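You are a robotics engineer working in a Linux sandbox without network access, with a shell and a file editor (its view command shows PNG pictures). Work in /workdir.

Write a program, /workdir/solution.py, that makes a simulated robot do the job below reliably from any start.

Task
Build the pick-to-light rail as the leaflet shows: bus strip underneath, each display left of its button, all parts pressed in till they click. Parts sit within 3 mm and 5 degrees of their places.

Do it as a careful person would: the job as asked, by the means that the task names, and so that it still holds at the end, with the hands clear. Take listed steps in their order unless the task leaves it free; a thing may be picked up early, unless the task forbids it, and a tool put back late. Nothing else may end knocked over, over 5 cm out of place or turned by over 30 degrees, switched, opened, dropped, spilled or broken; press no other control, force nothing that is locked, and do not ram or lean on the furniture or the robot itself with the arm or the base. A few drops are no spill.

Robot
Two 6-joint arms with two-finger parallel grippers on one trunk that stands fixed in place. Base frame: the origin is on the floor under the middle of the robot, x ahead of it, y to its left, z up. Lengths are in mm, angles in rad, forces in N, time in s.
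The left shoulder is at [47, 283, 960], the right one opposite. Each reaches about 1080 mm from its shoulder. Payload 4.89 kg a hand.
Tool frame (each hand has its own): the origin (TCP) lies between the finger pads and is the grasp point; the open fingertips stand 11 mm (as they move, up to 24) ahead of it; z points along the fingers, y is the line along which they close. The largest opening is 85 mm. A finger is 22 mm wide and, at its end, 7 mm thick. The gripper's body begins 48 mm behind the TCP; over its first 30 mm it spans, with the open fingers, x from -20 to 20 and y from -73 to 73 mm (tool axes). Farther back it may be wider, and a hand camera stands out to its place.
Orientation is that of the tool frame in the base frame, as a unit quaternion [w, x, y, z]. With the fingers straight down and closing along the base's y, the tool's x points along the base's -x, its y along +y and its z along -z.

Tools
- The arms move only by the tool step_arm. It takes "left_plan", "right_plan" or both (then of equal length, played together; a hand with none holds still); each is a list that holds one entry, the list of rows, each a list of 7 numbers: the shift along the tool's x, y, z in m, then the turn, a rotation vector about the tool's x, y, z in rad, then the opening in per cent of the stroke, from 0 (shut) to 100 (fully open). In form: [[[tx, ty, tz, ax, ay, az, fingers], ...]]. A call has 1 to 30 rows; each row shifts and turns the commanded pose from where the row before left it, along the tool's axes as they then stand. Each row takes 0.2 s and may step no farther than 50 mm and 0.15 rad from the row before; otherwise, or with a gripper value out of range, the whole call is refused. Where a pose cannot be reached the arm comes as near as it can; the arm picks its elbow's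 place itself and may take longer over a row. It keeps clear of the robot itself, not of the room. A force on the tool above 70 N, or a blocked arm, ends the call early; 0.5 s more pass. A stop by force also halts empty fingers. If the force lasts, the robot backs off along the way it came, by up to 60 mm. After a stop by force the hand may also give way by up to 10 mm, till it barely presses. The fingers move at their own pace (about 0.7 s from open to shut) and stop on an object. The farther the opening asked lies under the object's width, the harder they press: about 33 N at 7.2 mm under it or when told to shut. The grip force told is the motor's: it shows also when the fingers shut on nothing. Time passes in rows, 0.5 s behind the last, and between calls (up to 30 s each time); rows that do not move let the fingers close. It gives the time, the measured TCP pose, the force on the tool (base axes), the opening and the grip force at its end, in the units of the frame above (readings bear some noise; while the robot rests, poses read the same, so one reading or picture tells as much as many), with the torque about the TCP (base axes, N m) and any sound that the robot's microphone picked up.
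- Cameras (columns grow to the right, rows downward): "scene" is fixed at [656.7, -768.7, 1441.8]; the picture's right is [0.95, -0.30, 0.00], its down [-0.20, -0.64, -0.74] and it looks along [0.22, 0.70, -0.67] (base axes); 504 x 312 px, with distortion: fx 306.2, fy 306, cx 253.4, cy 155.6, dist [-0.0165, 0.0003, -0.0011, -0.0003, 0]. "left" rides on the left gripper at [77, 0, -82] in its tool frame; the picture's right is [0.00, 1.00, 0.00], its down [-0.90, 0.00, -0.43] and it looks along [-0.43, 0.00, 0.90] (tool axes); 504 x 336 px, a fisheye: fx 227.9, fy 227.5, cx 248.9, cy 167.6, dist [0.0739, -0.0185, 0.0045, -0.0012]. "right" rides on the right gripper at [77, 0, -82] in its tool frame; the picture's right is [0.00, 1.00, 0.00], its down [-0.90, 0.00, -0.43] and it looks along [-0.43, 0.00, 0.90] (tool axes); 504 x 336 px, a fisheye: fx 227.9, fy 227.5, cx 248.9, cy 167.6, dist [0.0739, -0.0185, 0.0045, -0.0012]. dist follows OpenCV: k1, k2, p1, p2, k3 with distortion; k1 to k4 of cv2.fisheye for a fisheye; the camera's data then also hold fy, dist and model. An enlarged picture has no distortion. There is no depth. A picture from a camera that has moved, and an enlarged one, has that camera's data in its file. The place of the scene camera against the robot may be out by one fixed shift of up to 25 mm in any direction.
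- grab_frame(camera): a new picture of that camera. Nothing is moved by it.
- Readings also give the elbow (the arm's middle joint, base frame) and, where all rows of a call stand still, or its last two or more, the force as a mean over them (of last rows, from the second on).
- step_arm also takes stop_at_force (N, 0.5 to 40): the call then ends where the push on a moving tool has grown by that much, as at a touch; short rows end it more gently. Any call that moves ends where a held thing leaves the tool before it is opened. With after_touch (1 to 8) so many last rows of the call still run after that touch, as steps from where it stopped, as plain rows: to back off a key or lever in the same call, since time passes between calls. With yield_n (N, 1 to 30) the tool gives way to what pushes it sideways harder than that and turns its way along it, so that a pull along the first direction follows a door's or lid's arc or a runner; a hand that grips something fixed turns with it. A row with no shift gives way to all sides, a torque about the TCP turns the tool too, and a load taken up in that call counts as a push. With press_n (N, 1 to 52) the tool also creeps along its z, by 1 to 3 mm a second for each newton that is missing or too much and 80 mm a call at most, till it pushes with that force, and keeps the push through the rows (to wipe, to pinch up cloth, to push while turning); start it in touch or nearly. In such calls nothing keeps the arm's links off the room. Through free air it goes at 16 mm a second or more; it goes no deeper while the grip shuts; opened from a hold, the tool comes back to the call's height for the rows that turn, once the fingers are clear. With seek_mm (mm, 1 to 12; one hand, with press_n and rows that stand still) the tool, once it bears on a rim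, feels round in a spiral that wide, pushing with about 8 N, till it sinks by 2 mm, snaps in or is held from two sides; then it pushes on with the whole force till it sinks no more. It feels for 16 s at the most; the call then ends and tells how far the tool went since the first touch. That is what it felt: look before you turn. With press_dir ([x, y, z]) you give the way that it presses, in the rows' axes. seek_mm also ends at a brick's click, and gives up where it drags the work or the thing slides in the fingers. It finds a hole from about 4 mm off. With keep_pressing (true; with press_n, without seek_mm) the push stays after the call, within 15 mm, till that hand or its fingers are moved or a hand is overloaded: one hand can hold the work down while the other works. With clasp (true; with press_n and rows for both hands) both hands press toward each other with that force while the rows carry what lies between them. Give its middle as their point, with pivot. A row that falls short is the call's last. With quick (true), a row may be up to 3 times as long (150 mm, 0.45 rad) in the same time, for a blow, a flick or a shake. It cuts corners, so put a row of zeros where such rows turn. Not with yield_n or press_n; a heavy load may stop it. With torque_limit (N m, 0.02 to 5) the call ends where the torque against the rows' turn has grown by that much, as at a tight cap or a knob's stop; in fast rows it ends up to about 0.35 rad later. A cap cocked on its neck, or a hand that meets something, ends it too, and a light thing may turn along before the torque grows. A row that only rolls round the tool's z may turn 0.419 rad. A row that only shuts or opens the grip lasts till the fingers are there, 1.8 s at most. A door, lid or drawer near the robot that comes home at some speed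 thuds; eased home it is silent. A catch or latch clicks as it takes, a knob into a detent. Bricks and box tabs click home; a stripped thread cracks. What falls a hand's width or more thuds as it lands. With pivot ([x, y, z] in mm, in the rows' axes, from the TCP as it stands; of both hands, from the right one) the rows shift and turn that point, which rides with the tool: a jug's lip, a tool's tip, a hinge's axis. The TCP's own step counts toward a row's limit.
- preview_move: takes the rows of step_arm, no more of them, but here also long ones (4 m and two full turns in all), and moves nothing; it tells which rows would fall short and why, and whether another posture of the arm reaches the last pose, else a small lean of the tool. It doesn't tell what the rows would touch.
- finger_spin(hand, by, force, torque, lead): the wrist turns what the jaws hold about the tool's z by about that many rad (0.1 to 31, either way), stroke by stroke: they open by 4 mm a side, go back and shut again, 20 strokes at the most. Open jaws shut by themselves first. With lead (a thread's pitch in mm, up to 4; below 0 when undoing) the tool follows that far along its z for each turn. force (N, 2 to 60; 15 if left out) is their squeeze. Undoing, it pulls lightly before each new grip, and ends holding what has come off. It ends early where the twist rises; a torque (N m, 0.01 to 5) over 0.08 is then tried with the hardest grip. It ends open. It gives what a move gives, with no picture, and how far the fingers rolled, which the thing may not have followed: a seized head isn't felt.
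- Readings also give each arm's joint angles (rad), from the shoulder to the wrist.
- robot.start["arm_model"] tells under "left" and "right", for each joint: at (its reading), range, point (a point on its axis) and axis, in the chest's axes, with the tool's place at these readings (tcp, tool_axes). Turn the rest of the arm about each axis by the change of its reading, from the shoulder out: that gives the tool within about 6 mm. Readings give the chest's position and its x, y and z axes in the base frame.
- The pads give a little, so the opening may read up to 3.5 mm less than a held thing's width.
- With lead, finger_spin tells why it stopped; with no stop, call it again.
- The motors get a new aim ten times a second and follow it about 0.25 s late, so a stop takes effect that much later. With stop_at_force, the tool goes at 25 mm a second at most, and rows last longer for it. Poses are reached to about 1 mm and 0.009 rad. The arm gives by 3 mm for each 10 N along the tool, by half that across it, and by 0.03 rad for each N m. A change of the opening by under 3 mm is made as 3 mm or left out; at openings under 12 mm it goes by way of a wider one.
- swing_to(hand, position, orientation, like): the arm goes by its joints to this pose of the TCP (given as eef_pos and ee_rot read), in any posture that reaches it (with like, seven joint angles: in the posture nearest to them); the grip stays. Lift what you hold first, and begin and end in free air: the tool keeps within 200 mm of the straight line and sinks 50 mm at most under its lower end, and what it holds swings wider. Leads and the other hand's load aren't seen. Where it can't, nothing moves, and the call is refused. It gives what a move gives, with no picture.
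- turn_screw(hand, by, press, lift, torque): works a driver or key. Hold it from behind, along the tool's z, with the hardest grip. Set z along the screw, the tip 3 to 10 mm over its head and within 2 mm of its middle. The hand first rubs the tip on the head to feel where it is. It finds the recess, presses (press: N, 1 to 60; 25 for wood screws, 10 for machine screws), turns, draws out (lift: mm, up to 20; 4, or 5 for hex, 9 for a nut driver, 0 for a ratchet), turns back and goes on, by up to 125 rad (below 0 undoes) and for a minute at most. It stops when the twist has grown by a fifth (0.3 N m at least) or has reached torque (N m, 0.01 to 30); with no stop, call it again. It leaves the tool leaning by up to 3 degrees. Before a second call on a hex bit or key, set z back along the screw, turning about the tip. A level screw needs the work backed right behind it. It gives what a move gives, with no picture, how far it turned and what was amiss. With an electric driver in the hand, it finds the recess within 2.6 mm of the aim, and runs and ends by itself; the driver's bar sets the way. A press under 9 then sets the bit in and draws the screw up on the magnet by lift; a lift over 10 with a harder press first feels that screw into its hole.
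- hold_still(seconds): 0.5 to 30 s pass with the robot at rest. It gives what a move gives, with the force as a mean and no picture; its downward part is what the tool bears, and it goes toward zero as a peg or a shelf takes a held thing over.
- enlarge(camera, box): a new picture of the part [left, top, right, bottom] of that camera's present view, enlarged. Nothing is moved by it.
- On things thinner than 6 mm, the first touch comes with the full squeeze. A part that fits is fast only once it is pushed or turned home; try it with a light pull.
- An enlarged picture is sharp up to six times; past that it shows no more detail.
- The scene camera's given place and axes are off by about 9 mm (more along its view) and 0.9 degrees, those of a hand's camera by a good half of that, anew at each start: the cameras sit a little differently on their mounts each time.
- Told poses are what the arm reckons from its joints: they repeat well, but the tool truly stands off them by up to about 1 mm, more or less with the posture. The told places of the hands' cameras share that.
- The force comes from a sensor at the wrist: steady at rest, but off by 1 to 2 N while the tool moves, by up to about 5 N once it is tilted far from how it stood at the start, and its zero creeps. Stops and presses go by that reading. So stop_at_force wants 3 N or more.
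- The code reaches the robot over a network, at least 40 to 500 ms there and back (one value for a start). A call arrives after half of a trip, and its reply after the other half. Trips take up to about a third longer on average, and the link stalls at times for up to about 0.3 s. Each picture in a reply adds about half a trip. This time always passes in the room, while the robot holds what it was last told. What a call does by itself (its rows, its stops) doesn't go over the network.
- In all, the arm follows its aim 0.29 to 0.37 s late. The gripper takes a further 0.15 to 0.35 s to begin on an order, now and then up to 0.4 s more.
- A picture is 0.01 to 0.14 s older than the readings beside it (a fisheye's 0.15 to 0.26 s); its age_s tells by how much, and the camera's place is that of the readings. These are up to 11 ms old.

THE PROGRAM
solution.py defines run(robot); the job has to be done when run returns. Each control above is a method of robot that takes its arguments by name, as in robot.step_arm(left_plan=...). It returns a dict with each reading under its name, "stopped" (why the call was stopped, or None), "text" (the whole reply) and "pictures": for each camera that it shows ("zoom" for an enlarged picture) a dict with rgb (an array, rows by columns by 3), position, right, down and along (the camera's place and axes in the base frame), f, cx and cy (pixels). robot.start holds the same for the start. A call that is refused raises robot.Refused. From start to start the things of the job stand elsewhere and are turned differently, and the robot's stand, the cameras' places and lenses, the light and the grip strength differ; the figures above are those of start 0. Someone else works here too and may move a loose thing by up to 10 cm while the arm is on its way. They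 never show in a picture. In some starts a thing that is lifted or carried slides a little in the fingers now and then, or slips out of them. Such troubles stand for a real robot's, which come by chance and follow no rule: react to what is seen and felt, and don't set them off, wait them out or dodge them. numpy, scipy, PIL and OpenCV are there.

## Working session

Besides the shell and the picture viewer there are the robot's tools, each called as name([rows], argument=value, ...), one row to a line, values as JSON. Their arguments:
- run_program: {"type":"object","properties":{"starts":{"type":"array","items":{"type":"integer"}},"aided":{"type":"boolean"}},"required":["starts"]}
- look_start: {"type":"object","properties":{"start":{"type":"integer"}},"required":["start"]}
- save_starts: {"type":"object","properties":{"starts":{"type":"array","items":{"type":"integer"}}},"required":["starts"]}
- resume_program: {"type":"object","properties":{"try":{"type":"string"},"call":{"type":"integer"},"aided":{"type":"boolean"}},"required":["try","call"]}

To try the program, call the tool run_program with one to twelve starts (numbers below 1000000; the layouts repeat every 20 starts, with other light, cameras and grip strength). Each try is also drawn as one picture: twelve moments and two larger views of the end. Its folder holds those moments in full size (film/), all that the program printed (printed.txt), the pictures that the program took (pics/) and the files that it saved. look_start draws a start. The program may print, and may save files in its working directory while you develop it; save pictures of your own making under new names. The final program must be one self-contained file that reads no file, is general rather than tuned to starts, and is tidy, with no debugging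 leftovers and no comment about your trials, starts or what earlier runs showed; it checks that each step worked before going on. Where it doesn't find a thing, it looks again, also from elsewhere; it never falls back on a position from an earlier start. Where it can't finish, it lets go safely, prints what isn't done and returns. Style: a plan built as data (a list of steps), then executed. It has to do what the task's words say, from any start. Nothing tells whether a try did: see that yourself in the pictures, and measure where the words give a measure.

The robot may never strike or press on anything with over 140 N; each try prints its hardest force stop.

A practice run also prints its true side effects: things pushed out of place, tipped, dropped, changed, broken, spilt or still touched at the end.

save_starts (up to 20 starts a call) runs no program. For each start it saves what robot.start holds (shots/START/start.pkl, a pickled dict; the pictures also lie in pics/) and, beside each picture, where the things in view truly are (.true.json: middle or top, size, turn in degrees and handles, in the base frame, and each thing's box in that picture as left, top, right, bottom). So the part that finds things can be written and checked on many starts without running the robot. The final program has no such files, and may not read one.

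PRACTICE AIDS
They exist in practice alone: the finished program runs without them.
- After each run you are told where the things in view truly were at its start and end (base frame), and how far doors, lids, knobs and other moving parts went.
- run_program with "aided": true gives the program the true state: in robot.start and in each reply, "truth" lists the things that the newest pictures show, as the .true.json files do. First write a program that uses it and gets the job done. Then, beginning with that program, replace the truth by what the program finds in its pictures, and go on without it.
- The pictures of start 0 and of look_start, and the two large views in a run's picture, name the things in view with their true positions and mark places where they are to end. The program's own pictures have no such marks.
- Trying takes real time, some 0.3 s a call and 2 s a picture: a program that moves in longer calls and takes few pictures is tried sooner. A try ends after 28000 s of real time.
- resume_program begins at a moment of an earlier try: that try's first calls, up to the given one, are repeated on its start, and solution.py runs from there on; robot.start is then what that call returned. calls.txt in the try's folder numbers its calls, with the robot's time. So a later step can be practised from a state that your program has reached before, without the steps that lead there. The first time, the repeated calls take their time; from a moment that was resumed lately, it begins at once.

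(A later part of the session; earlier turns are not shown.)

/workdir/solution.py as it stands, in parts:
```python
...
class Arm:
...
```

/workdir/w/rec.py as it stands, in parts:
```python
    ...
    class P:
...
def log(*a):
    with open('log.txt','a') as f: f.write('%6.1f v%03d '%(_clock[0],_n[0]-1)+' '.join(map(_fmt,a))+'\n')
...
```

run_program(starts=[112,113,114,115,116,117,118,119,220,221,222,223])

```text
start 112: the program ran to its end; ended at 609 s after 282 calls; force stops 0; side effects: none; picture: runs/024_start112/film.png
truly, at the start (base frame, mm): light rail channel middle [873.0, 194.0, 749.0], turned -90.0 degrees; bus strip middle [797.0, 127.0, 754.0], turned 88.0 degrees; rail end cap middle [834.0, -248.0, 748.0], turned -126.0 degrees; long display module middle [741.0, -275.0, 751.0], turned 105.0 degrees; narrow blank cover middle [954.0, 241.0, 749.0], turned 80.0 degrees; short display module middle [754.0, 472.0, 751.0], turned 121.0 degrees; wide blank cover middle [864.0, -141.0, 749.0], turned -137.0 degrees; button module middle [800.0, -145.0, 751.0], turned 0.0 degrees; narrow blank cover middle [999.0, -184.0, 749.0], turned 178.0 degrees; short display module middle [710.0, -69.0, 751.0], turned -103.0 degrees; wide blank cover middle [1007.0, 431.0, 749.0], turned 97.0 degrees; button module middle [837.0, 522.0, 751.0], turned 136.0 degrees; bay lamp middle [717.0, 226.0, 757.0], turned 155.0 degrees; rail end cap middle [732.0, 348.0, 748.0], turned 58.0 degrees
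truly, at the end (base frame, mm): light rail channel middle [868.0, 194.0, 749.0], turned -90.0 degrees; bus strip middle [868.0, 194.0, 757.0], turned -90.0 degrees; rail end cap middle [867.0, -42.0, 762.0], turned -91.0 degrees; long display module middle [869.0, 381.0, 762.0], turned -91.0 degrees; narrow blank cover middle [869.0, 328.0, 760.0], turned 90.0 degrees; short display module middle [868.0, 288.0, 761.0], turned -90.0 degrees; wide blank cover middle [867.0, 66.0, 760.0], turned -90.0 degrees; button module middle [868.0, 179.0, 762.0], turned 89.0 degrees; narrow blank cover middle [868.0, 150.0, 760.0], turned -91.0 degrees; short display module middle [868.0, 110.0, 762.0], turned -90.0 degrees; wide blank cover middle [868.0, 214.0, 760.0], turned 90.0 degrees; button module middle [867.0, 31.0, 761.0], turned 89.0 degrees; bay lamp middle [867.0, -11.0, 767.0], turned 90.0 degrees; rail end cap middle [869.0, 430.0, 762.0], turned 90.0 degrees
The rail is built.

start 113: the program ran to its end; ended at 650 s after 291 calls; force stops 0; side effects: none; picture: runs/024_start113/film.png
truly, at the start (base frame, mm): light rail channel middle [806.0, -58.0, 749.0], turned -90.0 degrees; bus strip middle [733.0, 36.0, 754.0], turned -92.0 degrees; rail end cap middle [1016.0, -241.0, 748.0], turned 106.0 degrees; long display module middle [707.0, -414.0, 751.0], turned -55.0 degrees; narrow blank cover middle [647.0, 60.0, 749.0], turned -60.0 degrees; short display module middle [987.0, 166.0, 751.0], turned 107.0 degrees; wide blank cover middle [948.0, -216.0, 749.0], turned -71.0 degrees; button module middle [703.0, -326.0, 751.0], turned -159.0 degrees; narrow blank cover middle [643.0, -112.0, 749.0], turned -9.0 degrees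; short display module middle [899.0, -142.0, 751.0], turned -78.0 degrees; wide blank cover middle [940.0, -37.0, 749.0], turned 146.0 degrees; button module middle [772.0, 365.0, 751.0], turned 123.0 degrees; bay lamp middle [660.0, 218.0, 757.0], turned -79.0 degrees; rail end cap middle [933.0, 51.0, 748.0], turned -149.0 degrees
truly, at the end (base frame, mm): light rail channel middle [798.0, -58.0, 749.0], turned -90.0 degrees; bus strip middle [798.0, -57.0, 757.0], turned -90.0 degrees; rail end cap middle [799.0, -294.0, 762.0], turned 90.0 degrees; long display module middle [798.0, 128.0, 762.0], turned -90.0 degrees; narrow blank cover middle [798.0, 76.0, 760.0], turned -89.0 degrees; short display module middle [799.0, -142.0, 761.0], turned -90.0 degrees; wide blank cover middle [799.0, -186.0, 760.0], turned -90.0 degrees; button module middle [798.0, -73.0, 762.0], turned -90.0 degrees; narrow blank cover middle [798.0, -102.0, 760.0], turned -90.0 degrees; short display module middle [798.0, 36.0, 762.0], turned -90.0 degrees; wide blank cover middle [798.0, -38.0, 760.0], turned 90.0 degrees; button module middle [799.0, -221.0, 761.0], turned 90.0 degrees; bay lamp middle [799.0, -263.0, 767.0], turned -90.0 degrees; rail end cap middle [798.0, 178.0, 762.0], turned -90.0 degrees
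The rail is built.

start 114: the program ran to its end; ended at 562 s after 276 calls; force stops 0; side effects: none; picture: runs/024_start114/film.png
truly, at the start (base frame, mm): light rail channel middle [795.0, 140.0, 749.0], turned -95.0 degrees; bus strip middle [707.0, 74.0, 754.0], turned -93.0 degrees; rail end cap middle [961.0, -234.0, 748.0], turned -57.0 degrees; long display module middle [776.0, -340.0, 751.0], turned -116.0 degrees; narrow blank cover middle [640.0, 469.0, 749.0], turned 132.0 degrees; short display module middle [975.0, 194.0, 751.0], turned -13.0 degrees; wide blank cover middle [1000.0, 23.0, 749.0], turned -107.0 degrees; button module middle [802.0, -186.0, 751.0], turned -69.0 degrees; narrow blank cover middle [632.0, 57.0, 749.0], turned 47.0 degrees; short display module middle [681.0, -239.0, 751.0], turned -54.0 degrees; wide blank cover middle [890.0, 126.0, 749.0], turned -179.0 degrees; button module middle [899.0, 264.0, 751.0], turned 101.0 degrees; bay lamp middle [816.0, 510.0, 757.0], turned 150.0 degrees; rail end cap middle [947.0, 378.0, 748.0], turned -19.0 degrees
truly, at the end (base frame, mm): light rail channel middle [787.0, 142.0, 749.0], turned -95.0 degrees; bus strip middle [788.0, 142.0, 757.0], turned -95.0 degrees; rail end cap middle [767.0, -93.0, 762.0], turned -95.0 degrees; long display module middle [803.0, 327.0, 761.0], turned -95.0 degrees; narrow blank cover middle [799.0, 275.0, 760.0], turned 85.0 degrees; short display module middle [796.0, 236.0, 762.0], turned -95.0 degrees; wide blank cover middle [776.0, 14.0, 760.0], turned -95.0 degrees; button module middle [773.0, -21.0, 762.0], turned -95.0 degrees; narrow blank cover middle [784.0, 97.0, 760.0], turned 84.0 degrees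; short display module middle [780.0, 58.0, 762.0], turned -95.0 degrees; wide blank cover middle [789.0, 161.0, 760.0], turned -95.0 degrees; button module middle [786.0, 127.0, 762.0], turned 85.0 degrees; bay lamp middle [770.0, -62.0, 767.0], turned 85.0 degrees; rail end cap middle [808.0, 377.0, 762.0], turned 85.0 degrees
The rail is built.

start 115: the program ran to its end; ended at 779 s after 343 calls; force stops 0; side effects: none; picture: runs/024_start115/film.png
truly, at the start (base frame, mm): light rail channel middle [805.0, 149.0, 749.0], turned 86.0 degrees; bus strip middle [678.0, 99.0, 754.0], turned 105.0 degrees; rail end cap middle [891.0, -254.0, 748.0], turned -136.0 degrees; long display module middle [858.0, -168.0, 751.0], turned 119.0 degrees; narrow blank cover middle [890.0, 378.0, 749.0], turned -78.0 degrees; short display module middle [721.0, 540.0, 751.0], turned 179.0 degrees; wide blank cover middle [656.0, -181.0, 749.0], turned -52.0 degrees; button module middle [766.0, -214.0, 751.0], turned 108.0 degrees; narrow blank cover middle [828.0, -342.0, 749.0], turned 35.0 degrees; short display module middle [894.0, -7.0, 751.0], turned 41.0 degrees; wide blank cover middle [952.0, -109.0, 749.0], turned -163.0 degrees; button module middle [953.0, 111.0, 751.0], turned 157.0 degrees; bay lamp middle [646.0, 432.0, 757.0], turned -5.0 degrees; rail end cap middle [807.0, 456.0, 748.0], turned -137.0 degrees
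truly, at the end (base frame, mm): light rail channel middle [798.0, 147.0, 749.0], turned 86.0 degrees; bus strip middle [798.0, 147.0, 757.0], turned 86.0 degrees; rail end cap middle [781.0, -88.0, 762.0], turned -94.0 degrees; long display module middle [785.0, -38.0, 762.0], turned 86.0 degrees; narrow blank cover middle [801.0, 192.0, 760.0], turned -94.0 degrees; short display module middle [804.0, 231.0, 761.0], turned 86.0 degrees; wide blank cover middle [807.0, 275.0, 760.0], turned -94.0 degrees; button module middle [810.0, 309.0, 761.0], turned 86.0 degrees; narrow blank cover middle [789.0, 14.0, 760.0], turned 86.0 degrees; short display module middle [791.0, 53.0, 762.0], turned 86.0 degrees; wide blank cover middle [797.0, 128.0, 760.0], turned -94.0 degrees; button module middle [799.0, 162.0, 761.0], turned 86.0 degrees; bay lamp middle [813.0, 352.0, 767.0], turned -94.0 degrees; rail end cap middle [815.0, 383.0, 762.0], turned -94.0 degrees
fit the button in place 11 from the arrow: the arm was stopped on its way: stopped in row 4 (left hand): the held thing left the tool; the commanded pose is now the measured one
fit the cap in place 13 from the arrow: the arm was stopped on its way: stopped in row 5 (left hand): the held thing left the tool; the commanded pose is now the measured one
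The rail is built.

start 116: the program ran to its end; ended at 611 s after 282 calls; force stops 0; side effects: none; picture: runs/024_start116/film.png
truly, at the start (base frame, mm): light rail channel middle [859.0, -138.0, 749.0], turned -89.0 degrees; bus strip middle [717.0, -98.0, 754.0], turned -98.0 degrees; rail end cap middle [847.0, -460.0, 748.0], turned 50.0 degrees; long display module middle [757.0, -477.0, 751.0], turned 80.0 degrees; narrow blank cover middle [888.0, 158.0, 749.0], turned -6.0 degrees; short display module middle [821.0, 287.0, 751.0], turned 131.0 degrees; wide blank cover middle [993.0, -400.0, 749.0], turned 78.0 degrees; button module middle [688.0, -445.0, 751.0], turned -66.0 degrees; narrow blank cover middle [797.0, -263.0, 749.0], turned 24.0 degrees; short display module middle [924.0, -474.0, 751.0], turned -26.0 degrees; wide blank cover middle [794.0, -60.0, 749.0], turned 177.0 degrees; button module middle [967.0, 60.0, 751.0], turned 131.0 degrees; bay lamp middle [747.0, 271.0, 757.0], turned -4.0 degrees; rail end cap middle [803.0, 204.0, 748.0], turned -110.0 degrees
truly, at the end (base frame, mm): light rail channel middle [851.0, -138.0, 749.0], turned -90.0 degrees; bus strip middle [851.0, -138.0, 757.0], turned -90.0 degrees; rail end cap middle [852.0, -374.0, 762.0], turned 90.0 degrees; long display module middle [849.0, 49.0, 761.0], turned -89.0 degrees; narrow blank cover middle [849.0, -4.0, 760.0], turned -89.0 degrees; short display module middle [850.0, -44.0, 762.0], turned -90.0 degrees; wide blank cover middle [852.0, -266.0, 760.0], turned 91.0 degrees; button module middle [852.0, -300.0, 761.0], turned -90.0 degrees; narrow blank cover middle [851.0, -182.0, 760.0], turned 91.0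 degrees; short display module middle [851.0, -221.0, 762.0], turned -89.0 degrees; wide blank cover middle [850.0, -118.0, 760.0], turned 90.0 degrees; button module middle [851.0, -153.0, 762.0], turned 90.0 degrees; bay lamp middle [852.0, -343.0, 767.0], turned -89.0 degrees; rail end cap middle [849.0, 98.0, 762.0], turned -89.0 degrees
fit the cap in place 1 from the arrow: the cap is no longer where it was
The rail is built.

start 117: the program ran to its end; ended at 537 s after 256 calls; force stops 0; side effects: none; picture: runs/024_start117/film.png
truly, at the start (base frame, mm): light rail channel middle [817.0, 99.0, 749.0], turned -80.0 degrees; bus strip middle [713.0, 100.0, 754.0], turned -90.0 degrees; rail end cap middle [801.0, -191.0, 748.0], turned -85.0 degrees; long display module middle [884.0, -265.0, 751.0], turned -136.0 degrees; narrow blank cover middle [862.0, 452.0, 749.0], turned 168.0 degrees; short display module middle [652.0, 242.0, 751.0], turned -41.0 degrees; wide blank cover middle [967.0, 127.0, 749.0], turned -155.0 degrees; button module middle [979.0, -7.0, 751.0], turned -24.0 degrees; narrow blank cover middle [930.0, -79.0, 749.0], turned 42.0 degrees; short display module middle [640.0, -30.0, 751.0], turned 135.0 degrees; wide blank cover middle [923.0, 328.0, 749.0], turned 42.0 degrees; button module middle [738.0, 429.0, 751.0], turned 45.0 degrees; bay lamp middle [659.0, 336.0, 757.0], turned 177.0 degrees; rail end cap middle [920.0, 190.0, 748.0], turned 49.0 degrees
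truly, at the end (base frame, mm): light rail channel middle [810.0, 100.0, 749.0], turned -80.0 degrees; bus strip middle [811.0, 100.0, 757.0], turned -80.0 degrees; rail end cap middle [851.0, -132.0, 762.0], turned -80.0 degrees; long display module middle [778.0, 284.0, 761.0], turned -80.0 degrees; narrow blank cover middle [787.0, 232.0, 760.0], turned 100.0 degrees; short display module middle [794.0, 193.0, 762.0], turned -81.0 degrees; wide blank cover middle [807.0, 120.0, 760.0], turned -80.0 degrees; button module middle [813.0, 86.0, 762.0], turned -80.0 degrees; narrow blank cover middle [818.0, 57.0, 760.0], turned 100.0 degrees; short display module middle [825.0, 18.0, 761.0], turned -80.0 degrees; wide blank cover middle [833.0, -26.0, 760.0], turned 100.0 degrees; button module middle [839.0, -60.0, 761.0], turned 100.0 degrees; bay lamp middle [846.0, -101.0, 767.0], turned 100.0 degrees; rail end cap middle [769.0, 333.0, 762.0], turned 100.0 degrees
The rail is built.

start 118: the program ran to its end; ended at 592 s after 280 calls; force stops 1, the hardest at 70 N; side effects: none; picture: runs/024_start118/film.png
truly, at the start (base frame, mm): light rail channel middle [791.0, -4.0, 749.0], turned -87.0 degrees; bus strip middle [719.0, -29.0, 754.0], turned -90.0 degrees; rail end cap middle [750.0, -365.0, 748.0], turned 145.0 degrees; long display module middle [666.0, -169.0, 751.0], turned 90.0 degrees; narrow blank cover middle [823.0, 320.0, 749.0], turned 179.0 degrees; short display module middle [663.0, 246.0, 751.0], turned 151.0 degrees; wide blank cover middle [855.0, -307.0, 749.0], turned 175.0 degrees; button module middle [945.0, -404.0, 751.0], turned -146.0 degrees; narrow blank cover middle [986.0, 99.0,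 749.0], turned 23.0 degrees; short display module middle [983.0, -301.0, 751.0], turned 171.0 degrees; wide blank cover middle [940.0, -154.0, 749.0], turned -5.0 degrees; button module middle [885.0, 35.0, 751.0], turned -125.0 degrees; bay lamp middle [629.0, 63.0, 757.0], turned -100.0 degrees; rail end cap middle [883.0, 142.0, 748.0], turned 39.0 degrees
truly, at the end (base frame, mm): light rail channel middle [785.0, -4.0, 749.0], turned -87.0 degrees; bus strip middle [784.0, -4.0, 757.0], turned -87.0 degrees; rail end cap middle [796.0, -240.0, 762.0], turned 92.0 degrees; long display module middle [775.0, 182.0, 761.0], turned -87.0 degrees; narrow blank cover middle [778.0, 129.0, 760.0], turned 93.0 degrees; short display module middle [780.0, 89.0, 761.0], turned -87.0 degrees; wide blank cover middle [791.0, -133.0, 760.0], turned -88.0 degrees; button module middle [793.0, -167.0, 761.0], turned -87.0 degrees; narrow blank cover middle [787.0, -49.0, 760.0], turned -87.0 degrees; short display module middle [789.0, -88.0, 762.0], turned -87.0 degrees; wide blank cover middle [784.0, 15.0, 760.0], turned -87.0 degrees; button module middle [785.0, -19.0, 761.0], turned -88.0 degrees; bay lamp middle [795.0, -209.0, 767.0], turned -87.0 degrees; rail end cap middle [773.0, 232.0, 762.0], turned 93.0 degrees
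fit the narrow cover in place 3 from the arrow: the narrow cover is no longer where it was
The rail is built.

start 119: the program ran to its end; ended at 797 s after 385 calls; force stops 0; side effects: none; picture: runs/024_start119/film.png
truly, at the start (base frame, mm): light rail channel middle [813.0, 50.0, 749.0], turned -90.0 degrees; bus strip middle [724.0, 129.0, 754.0], turned 81.0 degrees; rail end cap middle [647.0, -182.0, 748.0], turned 26.0 degrees; long display module middle [827.0, -337.0, 751.0], turned 39.0 degrees; narrow blank cover middle [915.0, 92.0, 749.0], turned 68.0 degrees; short display module middle [889.0, 508.0, 751.0], turned 45.0 degrees; wide blank cover middle [924.0, -367.0, 749.0], turned -44.0 degrees; button module middle [893.0, -33.0, 751.0], turned -74.0 degrees; narrow blank cover middle [970.0, -68.0, 749.0], turned 67.0 degrees; short display module middle [945.0, -228.0, 751.0], turned -153.0 degrees; wide blank cover middle [787.0, 421.0, 749.0], turned -150.0 degrees; button module middle [927.0, 350.0, 751.0], turned -135.0 degrees; bay lamp middle [619.0, 179.0, 757.0], turned -119.0 degrees; rail end cap middle [988.0, 168.0, 748.0], turned 118.0 degrees
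truly, at the end (base frame, mm): light rail channel middle [806.0, 50.0, 749.0], turned -90.0 degrees; bus strip middle [806.0, 49.0, 757.0], turned -90.0 degrees; rail end cap middle [805.0, -186.0, 762.0], turned 90.0 degrees; long display module middle [806.0, 236.0, 762.0], turned -90.0 degrees; narrow blank cover middle [806.0, 183.0, 760.0], turned 90.0 degrees; short display module middle [806.0, 143.0, 762.0], turned -90.0 degrees; wide blank cover middle [805.0, -79.0, 760.0], turned -90.0 degrees; button module middle [806.0, 35.0, 761.0], turned -90.0 degrees; narrow blank cover middle [806.0, 5.0, 760.0], turned 90.0 degrees; short display module middle [805.0, -34.0, 761.0], turned -90.0 degrees; wide blank cover middle [806.0, 69.0, 760.0], turned -90.0 degrees; button module middle [805.0, -114.0, 761.0], turned -90.0 degrees; bay lamp middle [805.0, -155.0, 767.0], turned -90.0 degrees; rail end cap middle [807.0, 286.0, 762.0], turned 90.0 degrees
fit the long display in place 2 from the arrow: the long display is no longer where it was
fit the cap in place 1 from the arrow: the arm was stopped on its way: stopped in row 16 (left hand): the held thing left the tool; the commanded pose is now the measured one
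fit the cap in place 1 from the arrow: the arm was stopped on its way: stopped in row 8 (left hand): the held thing left the tool; the commanded pose is now the measured one
The rail is built.

start 220: the program ran to its end; ended at 732 s after 335 calls; force stops 0; side effects: none; picture: runs/024_start220/film.png
truly, at the start (base frame, mm): light rail channel middle [843.0, -38.0, 749.0], turned -84.0 degrees; bus strip middle [734.0, 32.0, 754.0], turned -90.0 degrees; rail end cap middle [691.0, -260.0, 748.0], turned 138.0 degrees; long display module middle [966.0, -358.0, 751.0], turned -132.0 degrees; narrow blank cover middle [871.0, 467.0, 749.0], turned -136.0 degrees; short display module middle [702.0, 324.0, 751.0], turned -158.0 degrees; wide blank cover middle [963.0, -219.0, 749.0], turned -3.0 degrees; button module middle [1038.0, -46.0, 751.0], turned -144.0 degrees; narrow blank cover middle [948.0, 76.0, 749.0], turned -71.0 degrees; short display module middle [785.0, -431.0, 751.0], turned -56.0 degrees; wide blank cover middle [835.0, 272.0, 749.0], turned -31.0 degrees; button module middle [674.0, 65.0, 751.0], turned 119.0 degrees; bay lamp middle [914.0, 327.0, 757.0], turned 162.0 degrees; rail end cap middle [954.0, 257.0, 748.0], turned 86.0 degrees
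truly, at the end (base frame, mm): light rail channel middle [838.0, -38.0, 749.0], turned -85.0 degrees; bus strip middle [838.0, -38.0, 757.0], turned -85.0 degrees; rail end cap middle [860.0, -273.0, 762.0], turned 95.0 degrees; long display module middle [821.0, 147.0, 761.0], turned -84.0 degrees; narrow blank cover middle [826.0, 95.0, 760.0], turned -85.0 degrees; short display module middle [829.0, 55.0, 761.0], turned -85.0 degrees; wide blank cover middle [836.0, -18.0, 760.0], turned 95.0 degrees; button module middle [839.0, -53.0, 761.0], turned -85.0 degrees; narrow blank cover middle [842.0, -82.0, 760.0], turned -85.0 degrees; short display module middle [846.0, -121.0, 761.0], turned -85.0 degrees; wide blank cover middle [850.0, -166.0, 760.0], turned -85.0 degrees; button module middle [853.0, -200.0, 762.0], turned 96.0 degrees; bay lamp middle [857.0, -242.0, 767.0], turned -85.0 degrees; rail end cap middle [816.0, 197.0, 762.0], turned 95.0 degrees
fit the long display in place 2 from the arrow: the arm was stopped on its way: stopped in row 4 (right hand): the held thing left the tool; the commanded pose is now the measured one
fit the narrow cover in place 8 from the arrow: no narrow cover was found
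The rail is built.

start 221: the program ran to its end; ended at 770 s after 311 calls; force stops 0; side effects: none; picture: runs/024_start221/film.png
truly, at the start (base frame, mm): light rail channel middle [795.0, -44.0, 749.0], turned -86.0 degrees; bus strip middle [713.0, -50.0, 754.0], turned -90.0 degrees; rail end cap middle [895.0, -14.0, 748.0], turned -17.0 degrees; long display module middle [688.0, -352.0, 751.0], turned 80.0 degrees; narrow blank cover middle [853.0, 249.0, 749.0], turned 180.0 degrees; short display module middle [647.0, 227.0, 751.0], turned -27.0 degrees; wide blank cover middle [931.0, -362.0, 749.0], turned -171.0 degrees; button module middle [650.0, -221.0, 751.0], turned 72.0 degrees; narrow blank cover middle [656.0, -136.0, 749.0], turned 58.0 degrees; short display module middle [900.0, -139.0, 751.0], turned -3.0 degrees; wide blank cover middle [636.0, 55.0, 749.0], turned -130.0 degrees; button module middle [834.0, 362.0, 751.0], turned -141.0 degrees; bay lamp middle [944.0, 273.0, 757.0], turned -165.0 degrees; rail end cap middle [913.0, 127.0, 748.0], turned 139.0 degrees
truly, at the end (base frame, mm): light rail channel middle [788.0, -44.0, 749.0], turned -86.0 degrees; bus strip middle [788.0, -45.0, 757.0], turned -86.0 degrees; rail end cap middle [802.0, -280.0, 762.0], turned -87.0 degrees; long display module middle [776.0, 141.0, 762.0], turned -86.0 degrees; narrow blank cover middle [779.0, 89.0, 760.0], turned 94.0 degrees; short display module middle [793.0, -128.0, 761.0], turned -87.0 degrees; wide blank cover middle [796.0, -173.0, 760.0], turned -86.0 degrees; button module middle [789.0, -59.0, 762.0], turned 94.0 degrees; narrow blank cover middle [791.0, -89.0, 760.0], turned 93.0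 degrees; short display module middle [782.0, 50.0, 761.0], turned -87.0 degrees; wide blank cover middle [787.0, -25.0, 760.0], turned -86.0 degrees; button module middle [798.0, -207.0, 761.0], turned -86.0 degrees; bay lamp middle [801.0, -249.0, 767.0], turned 94.0 degrees; rail end cap middle [773.0, 191.0, 762.0], turned -86.0 degrees
fit the long display in place 2 from the arrow: the long display is no longer where it was
The rail is built.

start 222: the program ran to its end; ended at 619 s after 273 calls; force stops 0; side effects: none; picture: runs/024_start222/film.png
truly, at the start (base frame, mm): light rail channel middle [812.0, 7.0, 749.0], turned -91.0 degrees; bus strip middle [648.0, 26.0, 754.0], turned 95.0 degrees; rail end cap middle [945.0, 112.0, 748.0], turned -72.0 degrees; long display module middle [675.0, -317.0, 751.0], turned -77.0 degrees; narrow blank cover middle [735.0, 181.0, 749.0], turned 173.0 degrees; short display module middle [667.0, 387.0, 751.0], turned 22.0 degrees; wide blank cover middle [882.0, -120.0, 749.0], turned 58.0 degrees; button module middle [936.0, -224.0, 751.0], turned -172.0 degrees; narrow blank cover middle [889.0, 123.0, 749.0], turned -30.0 degrees; short display module middle [727.0, -60.0, 751.0], turned -6.0 degrees; wide blank cover middle [914.0, 294.0, 749.0], turned -3.0 degrees; button module middle [928.0, 214.0, 751.0], turned -20.0 degrees; bay lamp middle [750.0, 349.0, 757.0], turned -33.0 degrees; rail end cap middle [962.0, -101.0, 748.0], turned 159.0 degrees
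truly, at the end (base frame, mm): light rail channel middle [808.0, 8.0, 749.0], turned -91.0 degrees; bus strip middle [807.0, 8.0, 757.0], turned -91.0 degrees; rail end cap middle [813.0, 244.0, 762.0], turned -92.0 degrees; long display module middle [812.0, 194.0, 761.0], turned -91.0 degrees; narrow blank cover middle [807.0, -37.0, 760.0], turned 88.0 degrees; short display module middle [806.0, -77.0, 762.0], turned -91.0 degrees; wide blank cover middle [808.0, 27.0, 760.0], turned 89.0 degrees; button module middle [807.0, -7.0, 761.0], turned -91.0 degrees; narrow blank cover middle [811.0, 141.0, 760.0], turned -91.0 degrees; short display module middle [810.0, 101.0, 762.0], turned -92.0 degrees; wide blank cover middle [805.0, -121.0, 760.0], turned 89.0 degrees; button module middle [804.0, -155.0, 762.0], turned -92.0 degrees; bay lamp middle [803.0, -197.0, 767.0], turned -91.0 degrees; rail end cap middle [802.0, -228.0, 762.0], turned 89.0 degrees
fit the narrow cover in place 8 from the arrow: the narrow cover is no longer where it was
The rail is built.

start 223: the program ran to its end; ended at 637 s after 269 calls; force stops 0; side effects: none; picture: runs/024_start223/film.png
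truly, at the start (base frame, mm): light rail channel middle [813.0, 200.0, 749.0], turned -90.0 degrees; bus strip middle [728.0, 145.0, 754.0], turned -87.0 degrees; rail end cap middle [918.0, 160.0, 748.0], turned -170.0 degrees; long display module middle [670.0, -244.0, 751.0], turned 86.0 degrees; narrow blank cover middle [666.0, 527.0, 749.0], turned 121.0 degrees; short display module middle [902.0, 437.0, 751.0], turned -98.0 degrees; wide blank cover middle [944.0, 88.0, 749.0], turned -15.0 degrees; button module middle [651.0, -72.0, 751.0], turned -87.0 degrees; narrow blank cover middle [948.0, 311.0, 749.0], turned -143.0 degrees; short display module middle [936.0, -198.0, 751.0], turned 124.0 degrees; wide blank cover middle [813.0, 599.0, 749.0], turned -125.0 degrees; button module middle [877.0, 344.0, 751.0], turned 6.0 degrees; bay lamp middle [650.0, 203.0, 757.0], turned -11.0 degrees; rail end cap middle [989.0, 530.0, 748.0], turned -179.0 degrees
truly, at the end (base frame, mm): light rail channel middle [808.0, 200.0, 749.0], turned -90.0 degrees; bus strip middle [808.0, 199.0, 757.0], turned -90.0 degrees; rail end cap middle [810.0, -36.0, 762.0], turned -90.0 degrees; long display module middle [807.0, 386.0, 761.0], turned -90.0 degrees; narrow blank cover middle [809.0, 155.0, 760.0], turned 90.0 degrees; short display module middle [808.0, 294.0, 762.0], turned -90.0 degrees; wide blank cover middle [808.0, 219.0, 760.0], turned -89.0 degrees; button module middle [809.0, 37.0, 762.0], turned -90.0 degrees; narrow blank cover middle [808.0, 333.0, 760.0], turned -90.0 degrees; short display module middle [809.0, 116.0, 761.0], turned -90.0 degrees; wide blank cover middle [809.0, 71.0, 760.0], turned -90.0 degrees; button module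 middle [808.0, 185.0, 761.0], turned -90.0 degrees; bay lamp middle [809.0, -5.0, 767.0], turned -90.0 degrees; rail end cap middle [807.0, 436.0, 762.0], turned -90.0 degrees
The rail is built.
```

```bash
cd /workdir && ls runs/024_start118 runs/024_start118/film | head -40; grep -niE "stop|force" runs/024_start118/calls.txt | grep -viE "stop_at_force" | head; head -c 1200 runs/024_start118/calls.txt
```

```text
runs/024_start118:
calls.txt
film
film.png
pics
printed.txt
solution.py

runs/024_start118/film:
00_0s.png
01_25s.png
02_83s.png
03_100s.png
04_127s.png
05_164s.png
06_209s.png
07_260s.png
08_327s.png
09_387s.png
10_484s.png
11_592s.png
1 1.9 s step_arm
2 5.7 s step_arm
3 5.8 s enlarge
4 9.1 s enlarge
5 9.3 s enlarge
6 11.3 s step_arm
7 11.4 s enlarge
8 11.5 s enlarge
9 13.7 s step_arm
10 13.8 s enlarge
11 13.9 s enlarge
12 17.7 s step_arm
13 21.5 s step_arm
14 21.6 s enlarge
15 24.6 s enlarge
16 24.7 s enlarge
17 26.7 s step_arm
18 26.8 s enlarge
19 27.0 s enlarge
20 29.0 s step_arm
21 29.1 s enlarge
22 29.2 s enlarge
23 63.0 s step_arm
24 69.5 s step_arm
25 69.5 s enlarge
26 71.0 s step_arm
27 73.1 s step_arm
28 74.9 s step_arm
29 77.1 s step_arm
30 77.2 s enlarge
31 77.8 s enlarge
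32 79.9 s step_arm
33 82.6 s step_arm
34 85.0 s step_arm
35 86.5 s step_arm
36 88.7 s step_arm
37 90.3 s step_arm
38 90.4 s enlarge
39 94.9 s step_arm
40 95.0 s enlarge
41 96.3 s step_arm
42 98.5 s step_arm
43 100.0 s step_arm
44 106.8 s step_arm
45 108.2 s step_arm
46 108.2 s enlarge
47 108.9 s enlarge
48 111.1 s step_arm
49 113.4 s step_arm
50 115.7 s step_arm
51 117.3 s step_arm
52 118.8 s step_arm
53 120.4 s step_arm
54 126.8 s step_arm
55 126.9 s enlarge
56 129.6 s step_arm
57 131.7 s step_arm
58 133.7 s step_arm
59 135.5 s step_arm
60 137.0 s step_arm
61 138.6 s step_arm
62 140.3 s step_arm
63 143.3 s step_arm
64 143.4 s enlarge
```

View /workdir/runs/024_start118/film.png

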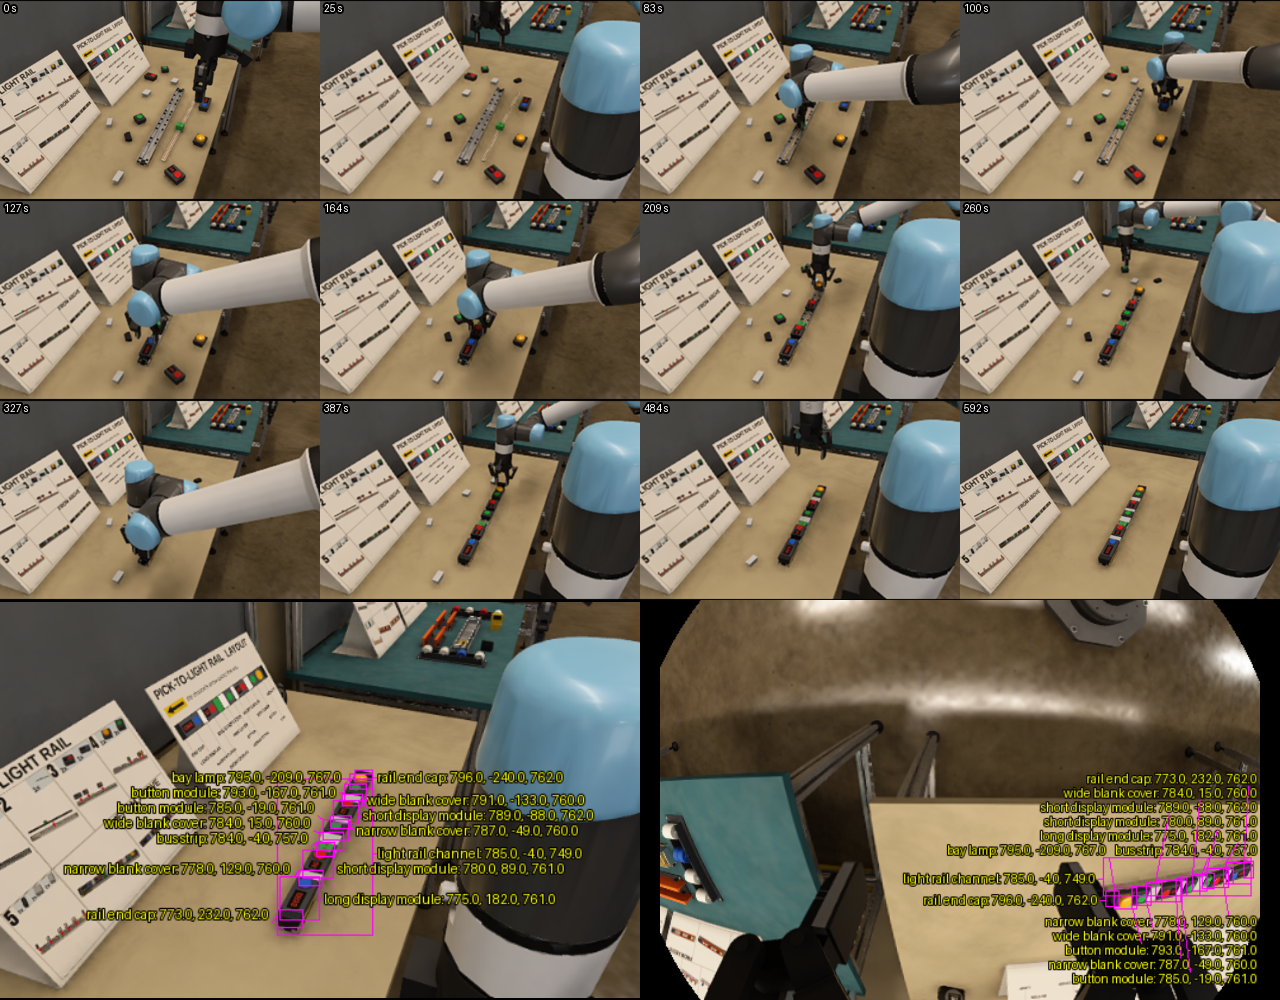

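```bash
cd /workdir && cat > w/chk24.py <<'EOF'
import numpy as np
K="channel strip cap long narrow short wide button narrow short wide button lamp cap".split()
D={
112:"868,194,749,-90 868,194,757,-90 867,-42,762,-91 869,381,762,-91 869,328,760,90 868,288,761,-90 867,66,760,-90 868,179,762,89 868,150,760,-91 868,110,762,-90 868,214,760,90 867,31,761,89 867,-11,767,90 869,430,762,90",
113:"798,-58,749,-90 798,-57,757,-90 799,-294,762,90 798,128,762,-90 798,76,760,-89 799,-142,761,-90 799,-186,760,-90 798,-73,762,-90 798,-102,760,-90 798,36,762,-90 798,-38,760,90 799,-221,761,90 799,-263,767,-90 798,178,762,-90",
114:"787,142,749,-95 788,142,757,-95 767,-93,762,-95 803,327,761,-95 799,275,760,85 796,236,762,-95 776,14,760,-95 773,-21,762,-95 784,97,760,84 780,58,762,-95 789,161,760,-95 786,127,762,85 770,-62,767,85 808,377,762,85",
115:"798,147,749,86 798,147,757,86 781,-88,762,-94 785,-38,762,86 801,192,760,-94 804,231,761,86 807,275,760,-94 810,309,761,86 789,14,760,86 791,53,762,86 797,128,760,-94 799,162,761,86 813,352,767,-94 815,383,762,-94",
116:"851,-138,749,-90 851,-138,757,-90 852,-374,762,90 849,49,761,-89 849,-4,760,-89 850,-44,762,-90 852,-266,760,91 852,-300,761,-90 851,-182,760,91 851,-221,762,-89 850,-118,760,90 851,-153,762,90 852,-343,767,-89 849,98,762,-89",
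117:"810,100,749,-80 811,100,757,-80 851,-132,762,-80 778,284,761,-80 787,232,760,100 794,193,762,-81 807,120,760,-80 813,86,762,-80 818,57,760,100 825,18,761,-80 833,-26,760,100 839,-60,761,100 846,-101,767,100 769,333,762,100",
118:"785,-4,749,-87 784,-4,757,-87 796,-240,762,92 775,182,761,-87 778,129,760,93 780,89,761,-87 791,-133,760,-88 793,-167,761,-87 787,-49,760,-87 789,-88,762,-87 784,15,760,-87 785,-19,761,-88 795,-209,767,-87 773,232,762,93",
119:"806,50,749,-90 806,49,757,-90 805,-186,762,90 806,236,762,-90 806,183,760,90 806,143,762,-90 805,-79,760,-90 806,35,761,-90 806,5,760,90 805,-34,761,-90 806,69,760,-90 805,-114,761,-90 805,-155,767,-90 807,286,762,90",
220:"838,-38,749,-85 838,-38,757,-85 860,-273,762,95 821,147,761,-84 826,95,760,-85 829,55,761,-85 836,-18,760,95 839,-53,761,-85 842,-82,760,-85 846,-121,761,-85 850,-166,760,-85 853,-200,762,96 857,-242,767,-85 816,197,762,95",
221:"788,-44,749,-86 788,-45,757,-86 802,-280,762,-87 776,141,762,-86 779,89,760,94 793,-128,761,-87 796,-173,760,-86 789,-59,762,94 791,-89,760,93 782,50,761,-87 787,-25,760,-86 798,-207,761,-86 801,-249,767,94 773,191,762,-86",
222:"808,8,749,-91 807,8,757,-91 813,244,762,-92 812,194,761,-91 807,-37,760,88 806,-77,762,-91 808,27,760,89 807,-7,761,-91 811,141,760,-91 810,101,762,-92 805,-121,760,89 804,-155,762,-92 803,-197,767,-91 802,-228,762,89",
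223:"808,200,749,-90 808,199,757,-90 810,-36,762,-90 807,386,761,-90 809,155,760,90 808,294,762,-90 808,219,760,-89 809,37,762,-90 808,333,760,-90 809,116,761,-90 809,71,760,-90 808,185,761,-90 809,-5,767,-90 807,436,762,-90"}
L="cap long narrow short strip wide button narrow short wide button lamp cap".split()
LEN=dict(cap=15,long=83,short=57,button=37,lamp=45,narrow=20,wide=30,strip=29)
R=np.cumsum([0]+[LEN[k]+1 for k in L])-244.;P=(R[:-1]+R[1:])/2;P[4]=0
ZZ=dict(strip=757,long=761.5,short=761.5,button=761.5,narrow=760,wide=760,cap=762,lamp=767)
for s,t in D.items():
    v=np.array([[float(x) for x in r.split(',')] for r in t.split()]);c=v[0];best=None
    for d in np.linspace(-.5,.5,11):
        a=np.radians(c[3]+d);used=set();w=[]
        for k,p in zip(K[1:],v[1:]):
            x=(p[0]-c[0])*np.cos(a)+(p[1]-c[1])*np.sin(a);y=-(p[0]-c[0])*np.sin(a)+(p[1]-c[1])*np.cos(a)
            i=min((i for i in range(13) if L[i]==k),key=lambda i:abs(P[i]-x));used.add(i)
            m=360 if k in("strip","long","short") else 180
            w.append((np.linalg.norm([x-P[i],y,p[2]-ZZ[k]]),abs((p[3]-c[3]+m/2)%m-m/2),abs(p[2]-ZZ[k])))
        w=np.max(w,0)
        if best is None or w[0]<best[0]:best=w
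    print(s,len(used),"pockets; worst %.1f mm, %.0f deg, height %.1f"%tuple(best))
EOF
python w/chk24.py; cp solution.py w/final_024.py; cat w/rec.py | head -60
```

```text
112 13 pockets; worst 1.1 mm, 1 deg, height 0.5
113 13 pockets; worst 1.0 mm, 1 deg, height 0.5
114 13 pockets; worst 1.1 mm, 1 deg, height 0.5
115 13 pockets; worst 0.8 mm, 0 deg, height 0.5
116 13 pockets; worst 1.3 mm, 1 deg, height 0.5
117 13 pockets; worst 1.0 mm, 1 deg, height 0.5
118 13 pockets; worst 1.0 mm, 1 deg, height 0.5
119 13 pockets; worst 1.2 mm, 0 deg, height 0.5
220 13 pockets; worst 0.8 mm, 1 deg, height 0.5
221 13 pockets; worst 1.0 mm, 1 deg, height 0.5
222 13 pockets; worst 1.1 mm, 1 deg, height 0.5
223 13 pockets; worst 1.0 mm, 1 deg, height 0.5


# ---- dev recording
import pickle as _pk
_n=[0]
_look=Arm.look
def _rec_look(self,points):
    import sys
    e=self.robot.enlarge; got={}
    class P:
        def __getattr__(s,k): return getattr(rob,k)
        def enlarge(s,**kw):
            r=e(**kw); got.update(r); got['box']=kw['box']; return r
    rob=self.robot; self.robot=P()
    try: v=_look(self,points)
    finally: self.robot=rob
    f=sys._getframe(1); tag=f.f_code.co_name
    if tag.startswith('<'): tag=f.f_back.f_code.co_name
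    _pk.dump(dict(pic=got['pictures']['zoom'],tool=v.tool,eef=self.tool,mount=self.mount,told=self.told_mount,side=self.side,o=self.opening,tag=tag,box=got['box'],truth=got.get('truth')),open(f'v{_n[0]:03d}.pkl','wb'))
    v.n=_n[0]; _n[0]+=1
    return v
Arm.look=_rec_look
_clock=[0]
_read=Arm.read
def _rec_read(self,reply):
    _clock[0]=reply.get('clock',0); _read(self,reply)
Arm.read=_rec_read
def _fmt(a):
    if isinstance(a,np.ndarray) and a.shape==(4,4):
        e=Rotation.from_matrix(a[:3,:3] if a[2,2]>-0.3 else (a@DOWN)[:3,:3]); 
        import warnings
        with warnings.catch_warnings():
            warnings.simplefilter('ignore'); e=e.as_euler('ZYX',degrees=True)
        return '<%.1f %.1f %.1f|%.1f %.1f %.1f>'%(*a[:3,3],*e)
    if isinstance(a,np.ndarray): return '['+' '.join('%.2f'%x for x in a.ravel())+']'
    if isinstance(a,(float,np.floating)): return '%.2f'%a
    return str(a)
def log(*a):
    with open('log.txt','a') as f: f.write('%6.1f v%03d '%(_clock[0],_n[0]-1)+' '.join(map(_fmt,a))+'\n')
def show(view,*items):
    im=np.ascontiguousarray((255*(view.rgb/255.)**0.7).astype(np.uint8))
    for k,(shape,T) in enumerate(items):
        P=shape.outline(T,view.eye,view.blockers)[0]
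        for u,v in view.project(apply(T,P)):
            if abs(u)<5000 and abs(v)<5000: cv2.circle(im,(int(u*16),int(v*16)),12,[(0,255,255),(255,0,255),(0,255,0)][k%3],-1,cv2.LINE_AA,4)
    cv2.imwrite(f'o{view.n:03d}.jpg',im[...,::-1])
def keep(view,tag,kind,T0,T):
    _pk.dump(dict(n=view.n,tag=tag,kind=kind,T0=T0,T=T,blockers=view.blockers),open(f'k{view.n:03d}{tag}.pkl','wb'))
```

```bash
cd /workdir && cat w/build.sh
cat > w/stops.py <<'EOF'


_read2=Arm.read
def _stop_read(self,reply):
    _read2(self,reply)
    if reply['stopped']:
        import sys
        f=sys._getframe(1);names=[]
        while f and len(names)<4: names.append(f.f_code.co_name);f=f.f_back
        log('STOP',names,self.tool,reply[self.side+'_force'],str(reply['stopped'])[:200])
Arm.read=_stop_read
EOF
w/build.sh stops.py; tail -5 solution.py
```

```text
#!/bin/bash
cd /workdir/w
if [ "$1" = final ]; then cat vis.py shapes.py arm.py find.py plan.py job.py | grep -v '#dev' > ../solution.py
else cat vis.py shapes.py arm.py rec.py find.py plan.py job.py $1 > ../solution.py; fi
python -m py_compile ../solution.py && wc -l ../solution.py; rm -rf ../__pycache__
1501 ../solution.py
        import sys
        f=sys._getframe(1);names=[]
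        while f and len(names)<4: names.append(f.f_code.co_name);f=f.f_back
        log('STOP',names,self.tool,reply[self.side+'_force'],str(reply['stopped'])[:200])
Arm.read=_stop_read
```

run_program(starts=[118])

```text
start 118: the program ran to its end; ended at 534 s after 255 calls; force stops 0; side effects: none; picture: runs/025_start118/film.png
truly, at the start (base frame, mm): light rail channel middle [791.0, -4.0, 749.0], turned -87.0 degrees; bus strip middle [719.0, -29.0, 754.0], turned -90.0 degrees; rail end cap middle [750.0, -365.0, 748.0], turned 145.0 degrees; long display module middle [666.0, -169.0, 751.0], turned 90.0 degrees; narrow blank cover middle [823.0, 320.0, 749.0], turned 179.0 degrees; short display module middle [663.0, 246.0, 751.0], turned 151.0 degrees; wide blank cover middle [855.0, -307.0, 749.0], turned 175.0 degrees; button module middle [945.0, -404.0, 751.0], turned -146.0 degrees; narrow blank cover middle [986.0, 99.0, 749.0], turned 23.0 degrees; short display module middle [983.0, -301.0, 751.0], turned 171.0 degrees; wide blank cover middle [940.0, -154.0, 749.0], turned -5.0 degrees; button module middle [885.0, 35.0, 751.0], turned -125.0 degrees; bay lamp middle [629.0, 63.0, 757.0], turned -100.0 degrees; rail end cap middle [883.0, 142.0, 748.0], turned 39.0 degrees
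truly, at the end (base frame, mm): light rail channel middle [785.0, -4.0, 749.0], turned -87.0 degrees; bus strip middle [785.0, -4.0, 757.0], turned -87.0 degrees; rail end cap middle [796.0, -240.0, 762.0], turned 93.0 degrees; long display module middle [776.0, 182.0, 761.0], turned -87.0 degrees; narrow blank cover middle [778.0, 130.0, 760.0], turned 94.0 degrees; short display module middle [780.0, 90.0, 762.0], turned -87.0 degrees; wide blank cover middle [791.0, -132.0, 760.0], turned -87.0 degrees; button module middle [793.0, -167.0, 762.0], turned -87.0 degrees; narrow blank cover middle [787.0, -48.0, 760.0], turned -87.0 degrees; short display module middle [789.0, -88.0, 761.0], turned -87.0 degrees; wide blank cover middle [784.0, 16.0, 760.0], turned -87.0 degrees; button module middle [786.0, -19.0, 761.0], turned -87.0 degrees; bay lamp middle [795.0, -209.0, 767.0], turned -87.0 degrees; rail end cap middle [773.0, 232.0, 762.0], turned 93.0 degrees
The rail is built.
```

```bash
cd /workdir && w/build.sh final >/dev/null && cmp solution.py w/final_024.py && python - <<'EOF'
def rd(p):
    r=[l.split() for l in open(p)];t=[0]+[float(x[1]) for x in r]
    return [(int(x[0]),t[i+1],t[i+1]-t[i],x[3]) for i,x in enumerate(r)]
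for n in ('024','025'):
    a=rd(f'runs/{n}_start118/calls.txt');print(n);s=''
    for c in a[22:]:
        s+=(' e' if c[3]=='enlarge' else ' %.1f'%c[2])
        if c[0]%20==0: print(' ..%d@%d'%(c[0],c[1]),s);s=''
    print('   ',s)
EOF
grep -c STOP runs/025_start118/log.txt; grep STOP runs/025_start118/log.txt | cut -c1-230 | head -5
```

```text
024
 ..40@95  33.8 6.5 e 1.5 2.1 1.8 2.2 e e 2.1 2.7 2.4 1.5 2.2 1.6 e 4.5 e
 ..60@137  1.3 2.2 1.5 6.8 1.4 e e 2.2 2.3 2.3 1.6 1.5 1.6 6.4 e 2.7 2.1 2.0 1.8 1.5
 ..80@176  1.6 1.7 3.0 e 1.3 2.1 2.2 5.6 e e 2.5 2.4 2.4 1.5 1.6 1.5 4.4 3.8 e 1.2
 ..100@212  2.2 2.4 4.5 e e 2.7 2.3 2.4 1.5 1.6 1.5 2.1 e 1.3 2.2 2.4 3.0 e e 2.7
 ..120@252  2.3 2.4 1.5 1.6 1.5 4.4 4.6 e 1.2 2.2 2.2 2.6 e e 3.0 2.2 2.4 1.6 2.2 1.5
 ..140@296  4.4 3.7 e 1.3 2.2 1.7 3.8 e e 3.3 2.3 2.3 1.6 2.0 1.5 4.4 5.8 e 1.2 2.2
 ..160@337  1.6 4.9 e 1.5 2.7 1.6 1.5 7.0 e 1.2 2.2 2.2 3.7 e e 3.2 1.4 2.3 1.6 1.5
 ..180@383  1.6 4.0 5.3 e 1.3 2.1 2.5 4.3 e 1.5 3.0 1.9 1.6 6.9 1.0 e 1.2 2.2 2.2 3.6
 ..200@424  e e 3.3 1.9 2.3 1.6 1.5 1.6 6.9 2.6 e 1.2 2.2 2.2 4.4 e e 3.5 2.7 2.3
 ..220@465  1.6 1.5 1.6 5.3 e 1.3 2.1 1.6 4.9 e e 3.7 2.4 2.4 1.6 1.5 1.6 4.3 3.2 e
 ..240@489  1.5 1.5 3.6 e e 2.1 e e 2.0 e e 3.7 3.8 e e 2.1 e e 2.0 e
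 ..260@547  e 23.1 3.8 e 1.2 2.2 2.2 4.2 e e 3.9 1.8 2.3 1.6 1.6 1.5 4.6 e 1.3 2.2
 ..280@592  2.4 5.2 e e 3.9 2.4 2.3 1.6 1.5 1.6 3.8 e 4.3 1.9 2.1 2.3 1.6 1.5 2.0 4.2
    
025
 ..40@91  33.9 3.9 e 1.4 2.2 1.6 2.1 e e 1.9 2.8 2.3 1.6 2.0 1.6 e 4.8 e
 ..60@132  1.3 2.1 1.6 6.8 1.3 e e 2.2 2.3 2.3 1.6 1.5 1.6 4.7 e 1.3 2.2 1.7 5.6 e
 ..80@171  e 2.2 2.3 2.3 1.6 1.3 1.6 4.3 3.8 e 1.3 2.1 2.3 4.3 e e 2.6 2.3 2.3 1.6
 ..100@208  2.0 1.5 2.1 e 1.3 2.2 2.4 2.9 e e 2.7 2.7 2.4 1.5 1.6 1.5 4.4 4.5 e 1.3
 ..120@246  2.2 2.4 2.6 e e 2.9 2.3 2.4 1.5 1.6 1.5 4.4 3.4 e 1.3 2.1 2.3 3.7 e e
 ..140@294  3.1 2.3 2.3 1.6 2.6 1.6 4.3 5.8 e 1.3 2.1 1.8 5.0 e 1.9 2.4 1.6 1.5 7.0 e
 ..160@337  1.3 2.1 2.4 3.8 e e 3.4 2.5 2.4 1.5 1.6 1.5 4.0 5.4 e 1.2 2.2 2.4 4.4 e
 ..180@384  2.5 3.3 1.6 1.5 7.0 e 1.2 2.2 2.2 3.6 e e 3.3 1.8 2.4 1.5 1.6 1.5 7.0 2.5
 ..200@422  e 1.3 2.2 1.5 4.4 e e 3.0 2.2 2.4 1.5 2.0 1.6 4.5 e 1.3 2.2 2.2 4.9 e
 ..220@462  e 3.4 2.5 2.4 1.6 1.5 1.6 4.4 3.1 e 1.3 2.1 2.4 4.6 e e 3.3 1.7 2.4 1.5
 ..240@502  1.6 1.6 3.7 e 3.8 1.9 2.1 2.4 1.5 1.6 1.8 2.6 e 1.3 2.1 2.3 5.1 e e 3.6
     1.5 2.3 1.6 1.5 1.6 3.8 e 3.9 2.0 2.2 2.4 1.5 1.6 1.8 4.1
16
  78.7 v016 STOP ['follow', 'move', 'insert', 'fit'] <789.0 45.7 781.2|2.7 0.5 -0.2> [-0.3, 0.3, 0.3] stopped in row 10 (left hand): the force on the tool changed by as much as was asked; the commanded pose now lies on the row's l
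 109.5 v020 STOP ['follow', 'move', 'insert', 'fit'] <781.2 182.8 786.8|92.8 0.0 -0.2> [0.2, 0.0, 0.7] stopped in row 8 (left hand): the force on the tool changed by as much as was asked; the commanded pose now lies on the row's l
 136.9 v023 STOP ['follow', 'move', 'insert', 'fit'] <785.5 90.2 787.2|92.8 -0.2 -0.0> [-0.1, 0.2, 1.1] stopped in row 9 (left hand): the force on the tool changed by as much as was asked; the commanded pose now lies on the row's 
 167.5 v026 STOP ['follow', 'move', 'insert', 'fit'] <795.0 -89.7 789.3|93.3 -10.1 -0.2> [-0.3, 0.4, 0.5] stopped in row 9 (right hand): the force on the tool changed by as much as was asked; the commanded pose now lies on the row
 191.6 v029 STOP ['follow', 'move', 'insert', 'fit'] <801.4 -208.3 782.3|93.0 -0.2 0.2> [-0.5, -0.1, 0.9] stopped in row 10 (right hand): the force on the tool changed by as much as was asked; the commanded pose now lies on the ro
```

```bash
cd /workdir && cat > solution.py <<'EOF'
def run(robot):
    s = robot.start
    print(s.get("clock"), s.get("stopped"), s.get("left_eef_pos"), s.get("left_force"), s.get("right_eef_pos"), s.get("right_force"))
EOF
```

```text
(no output)
```

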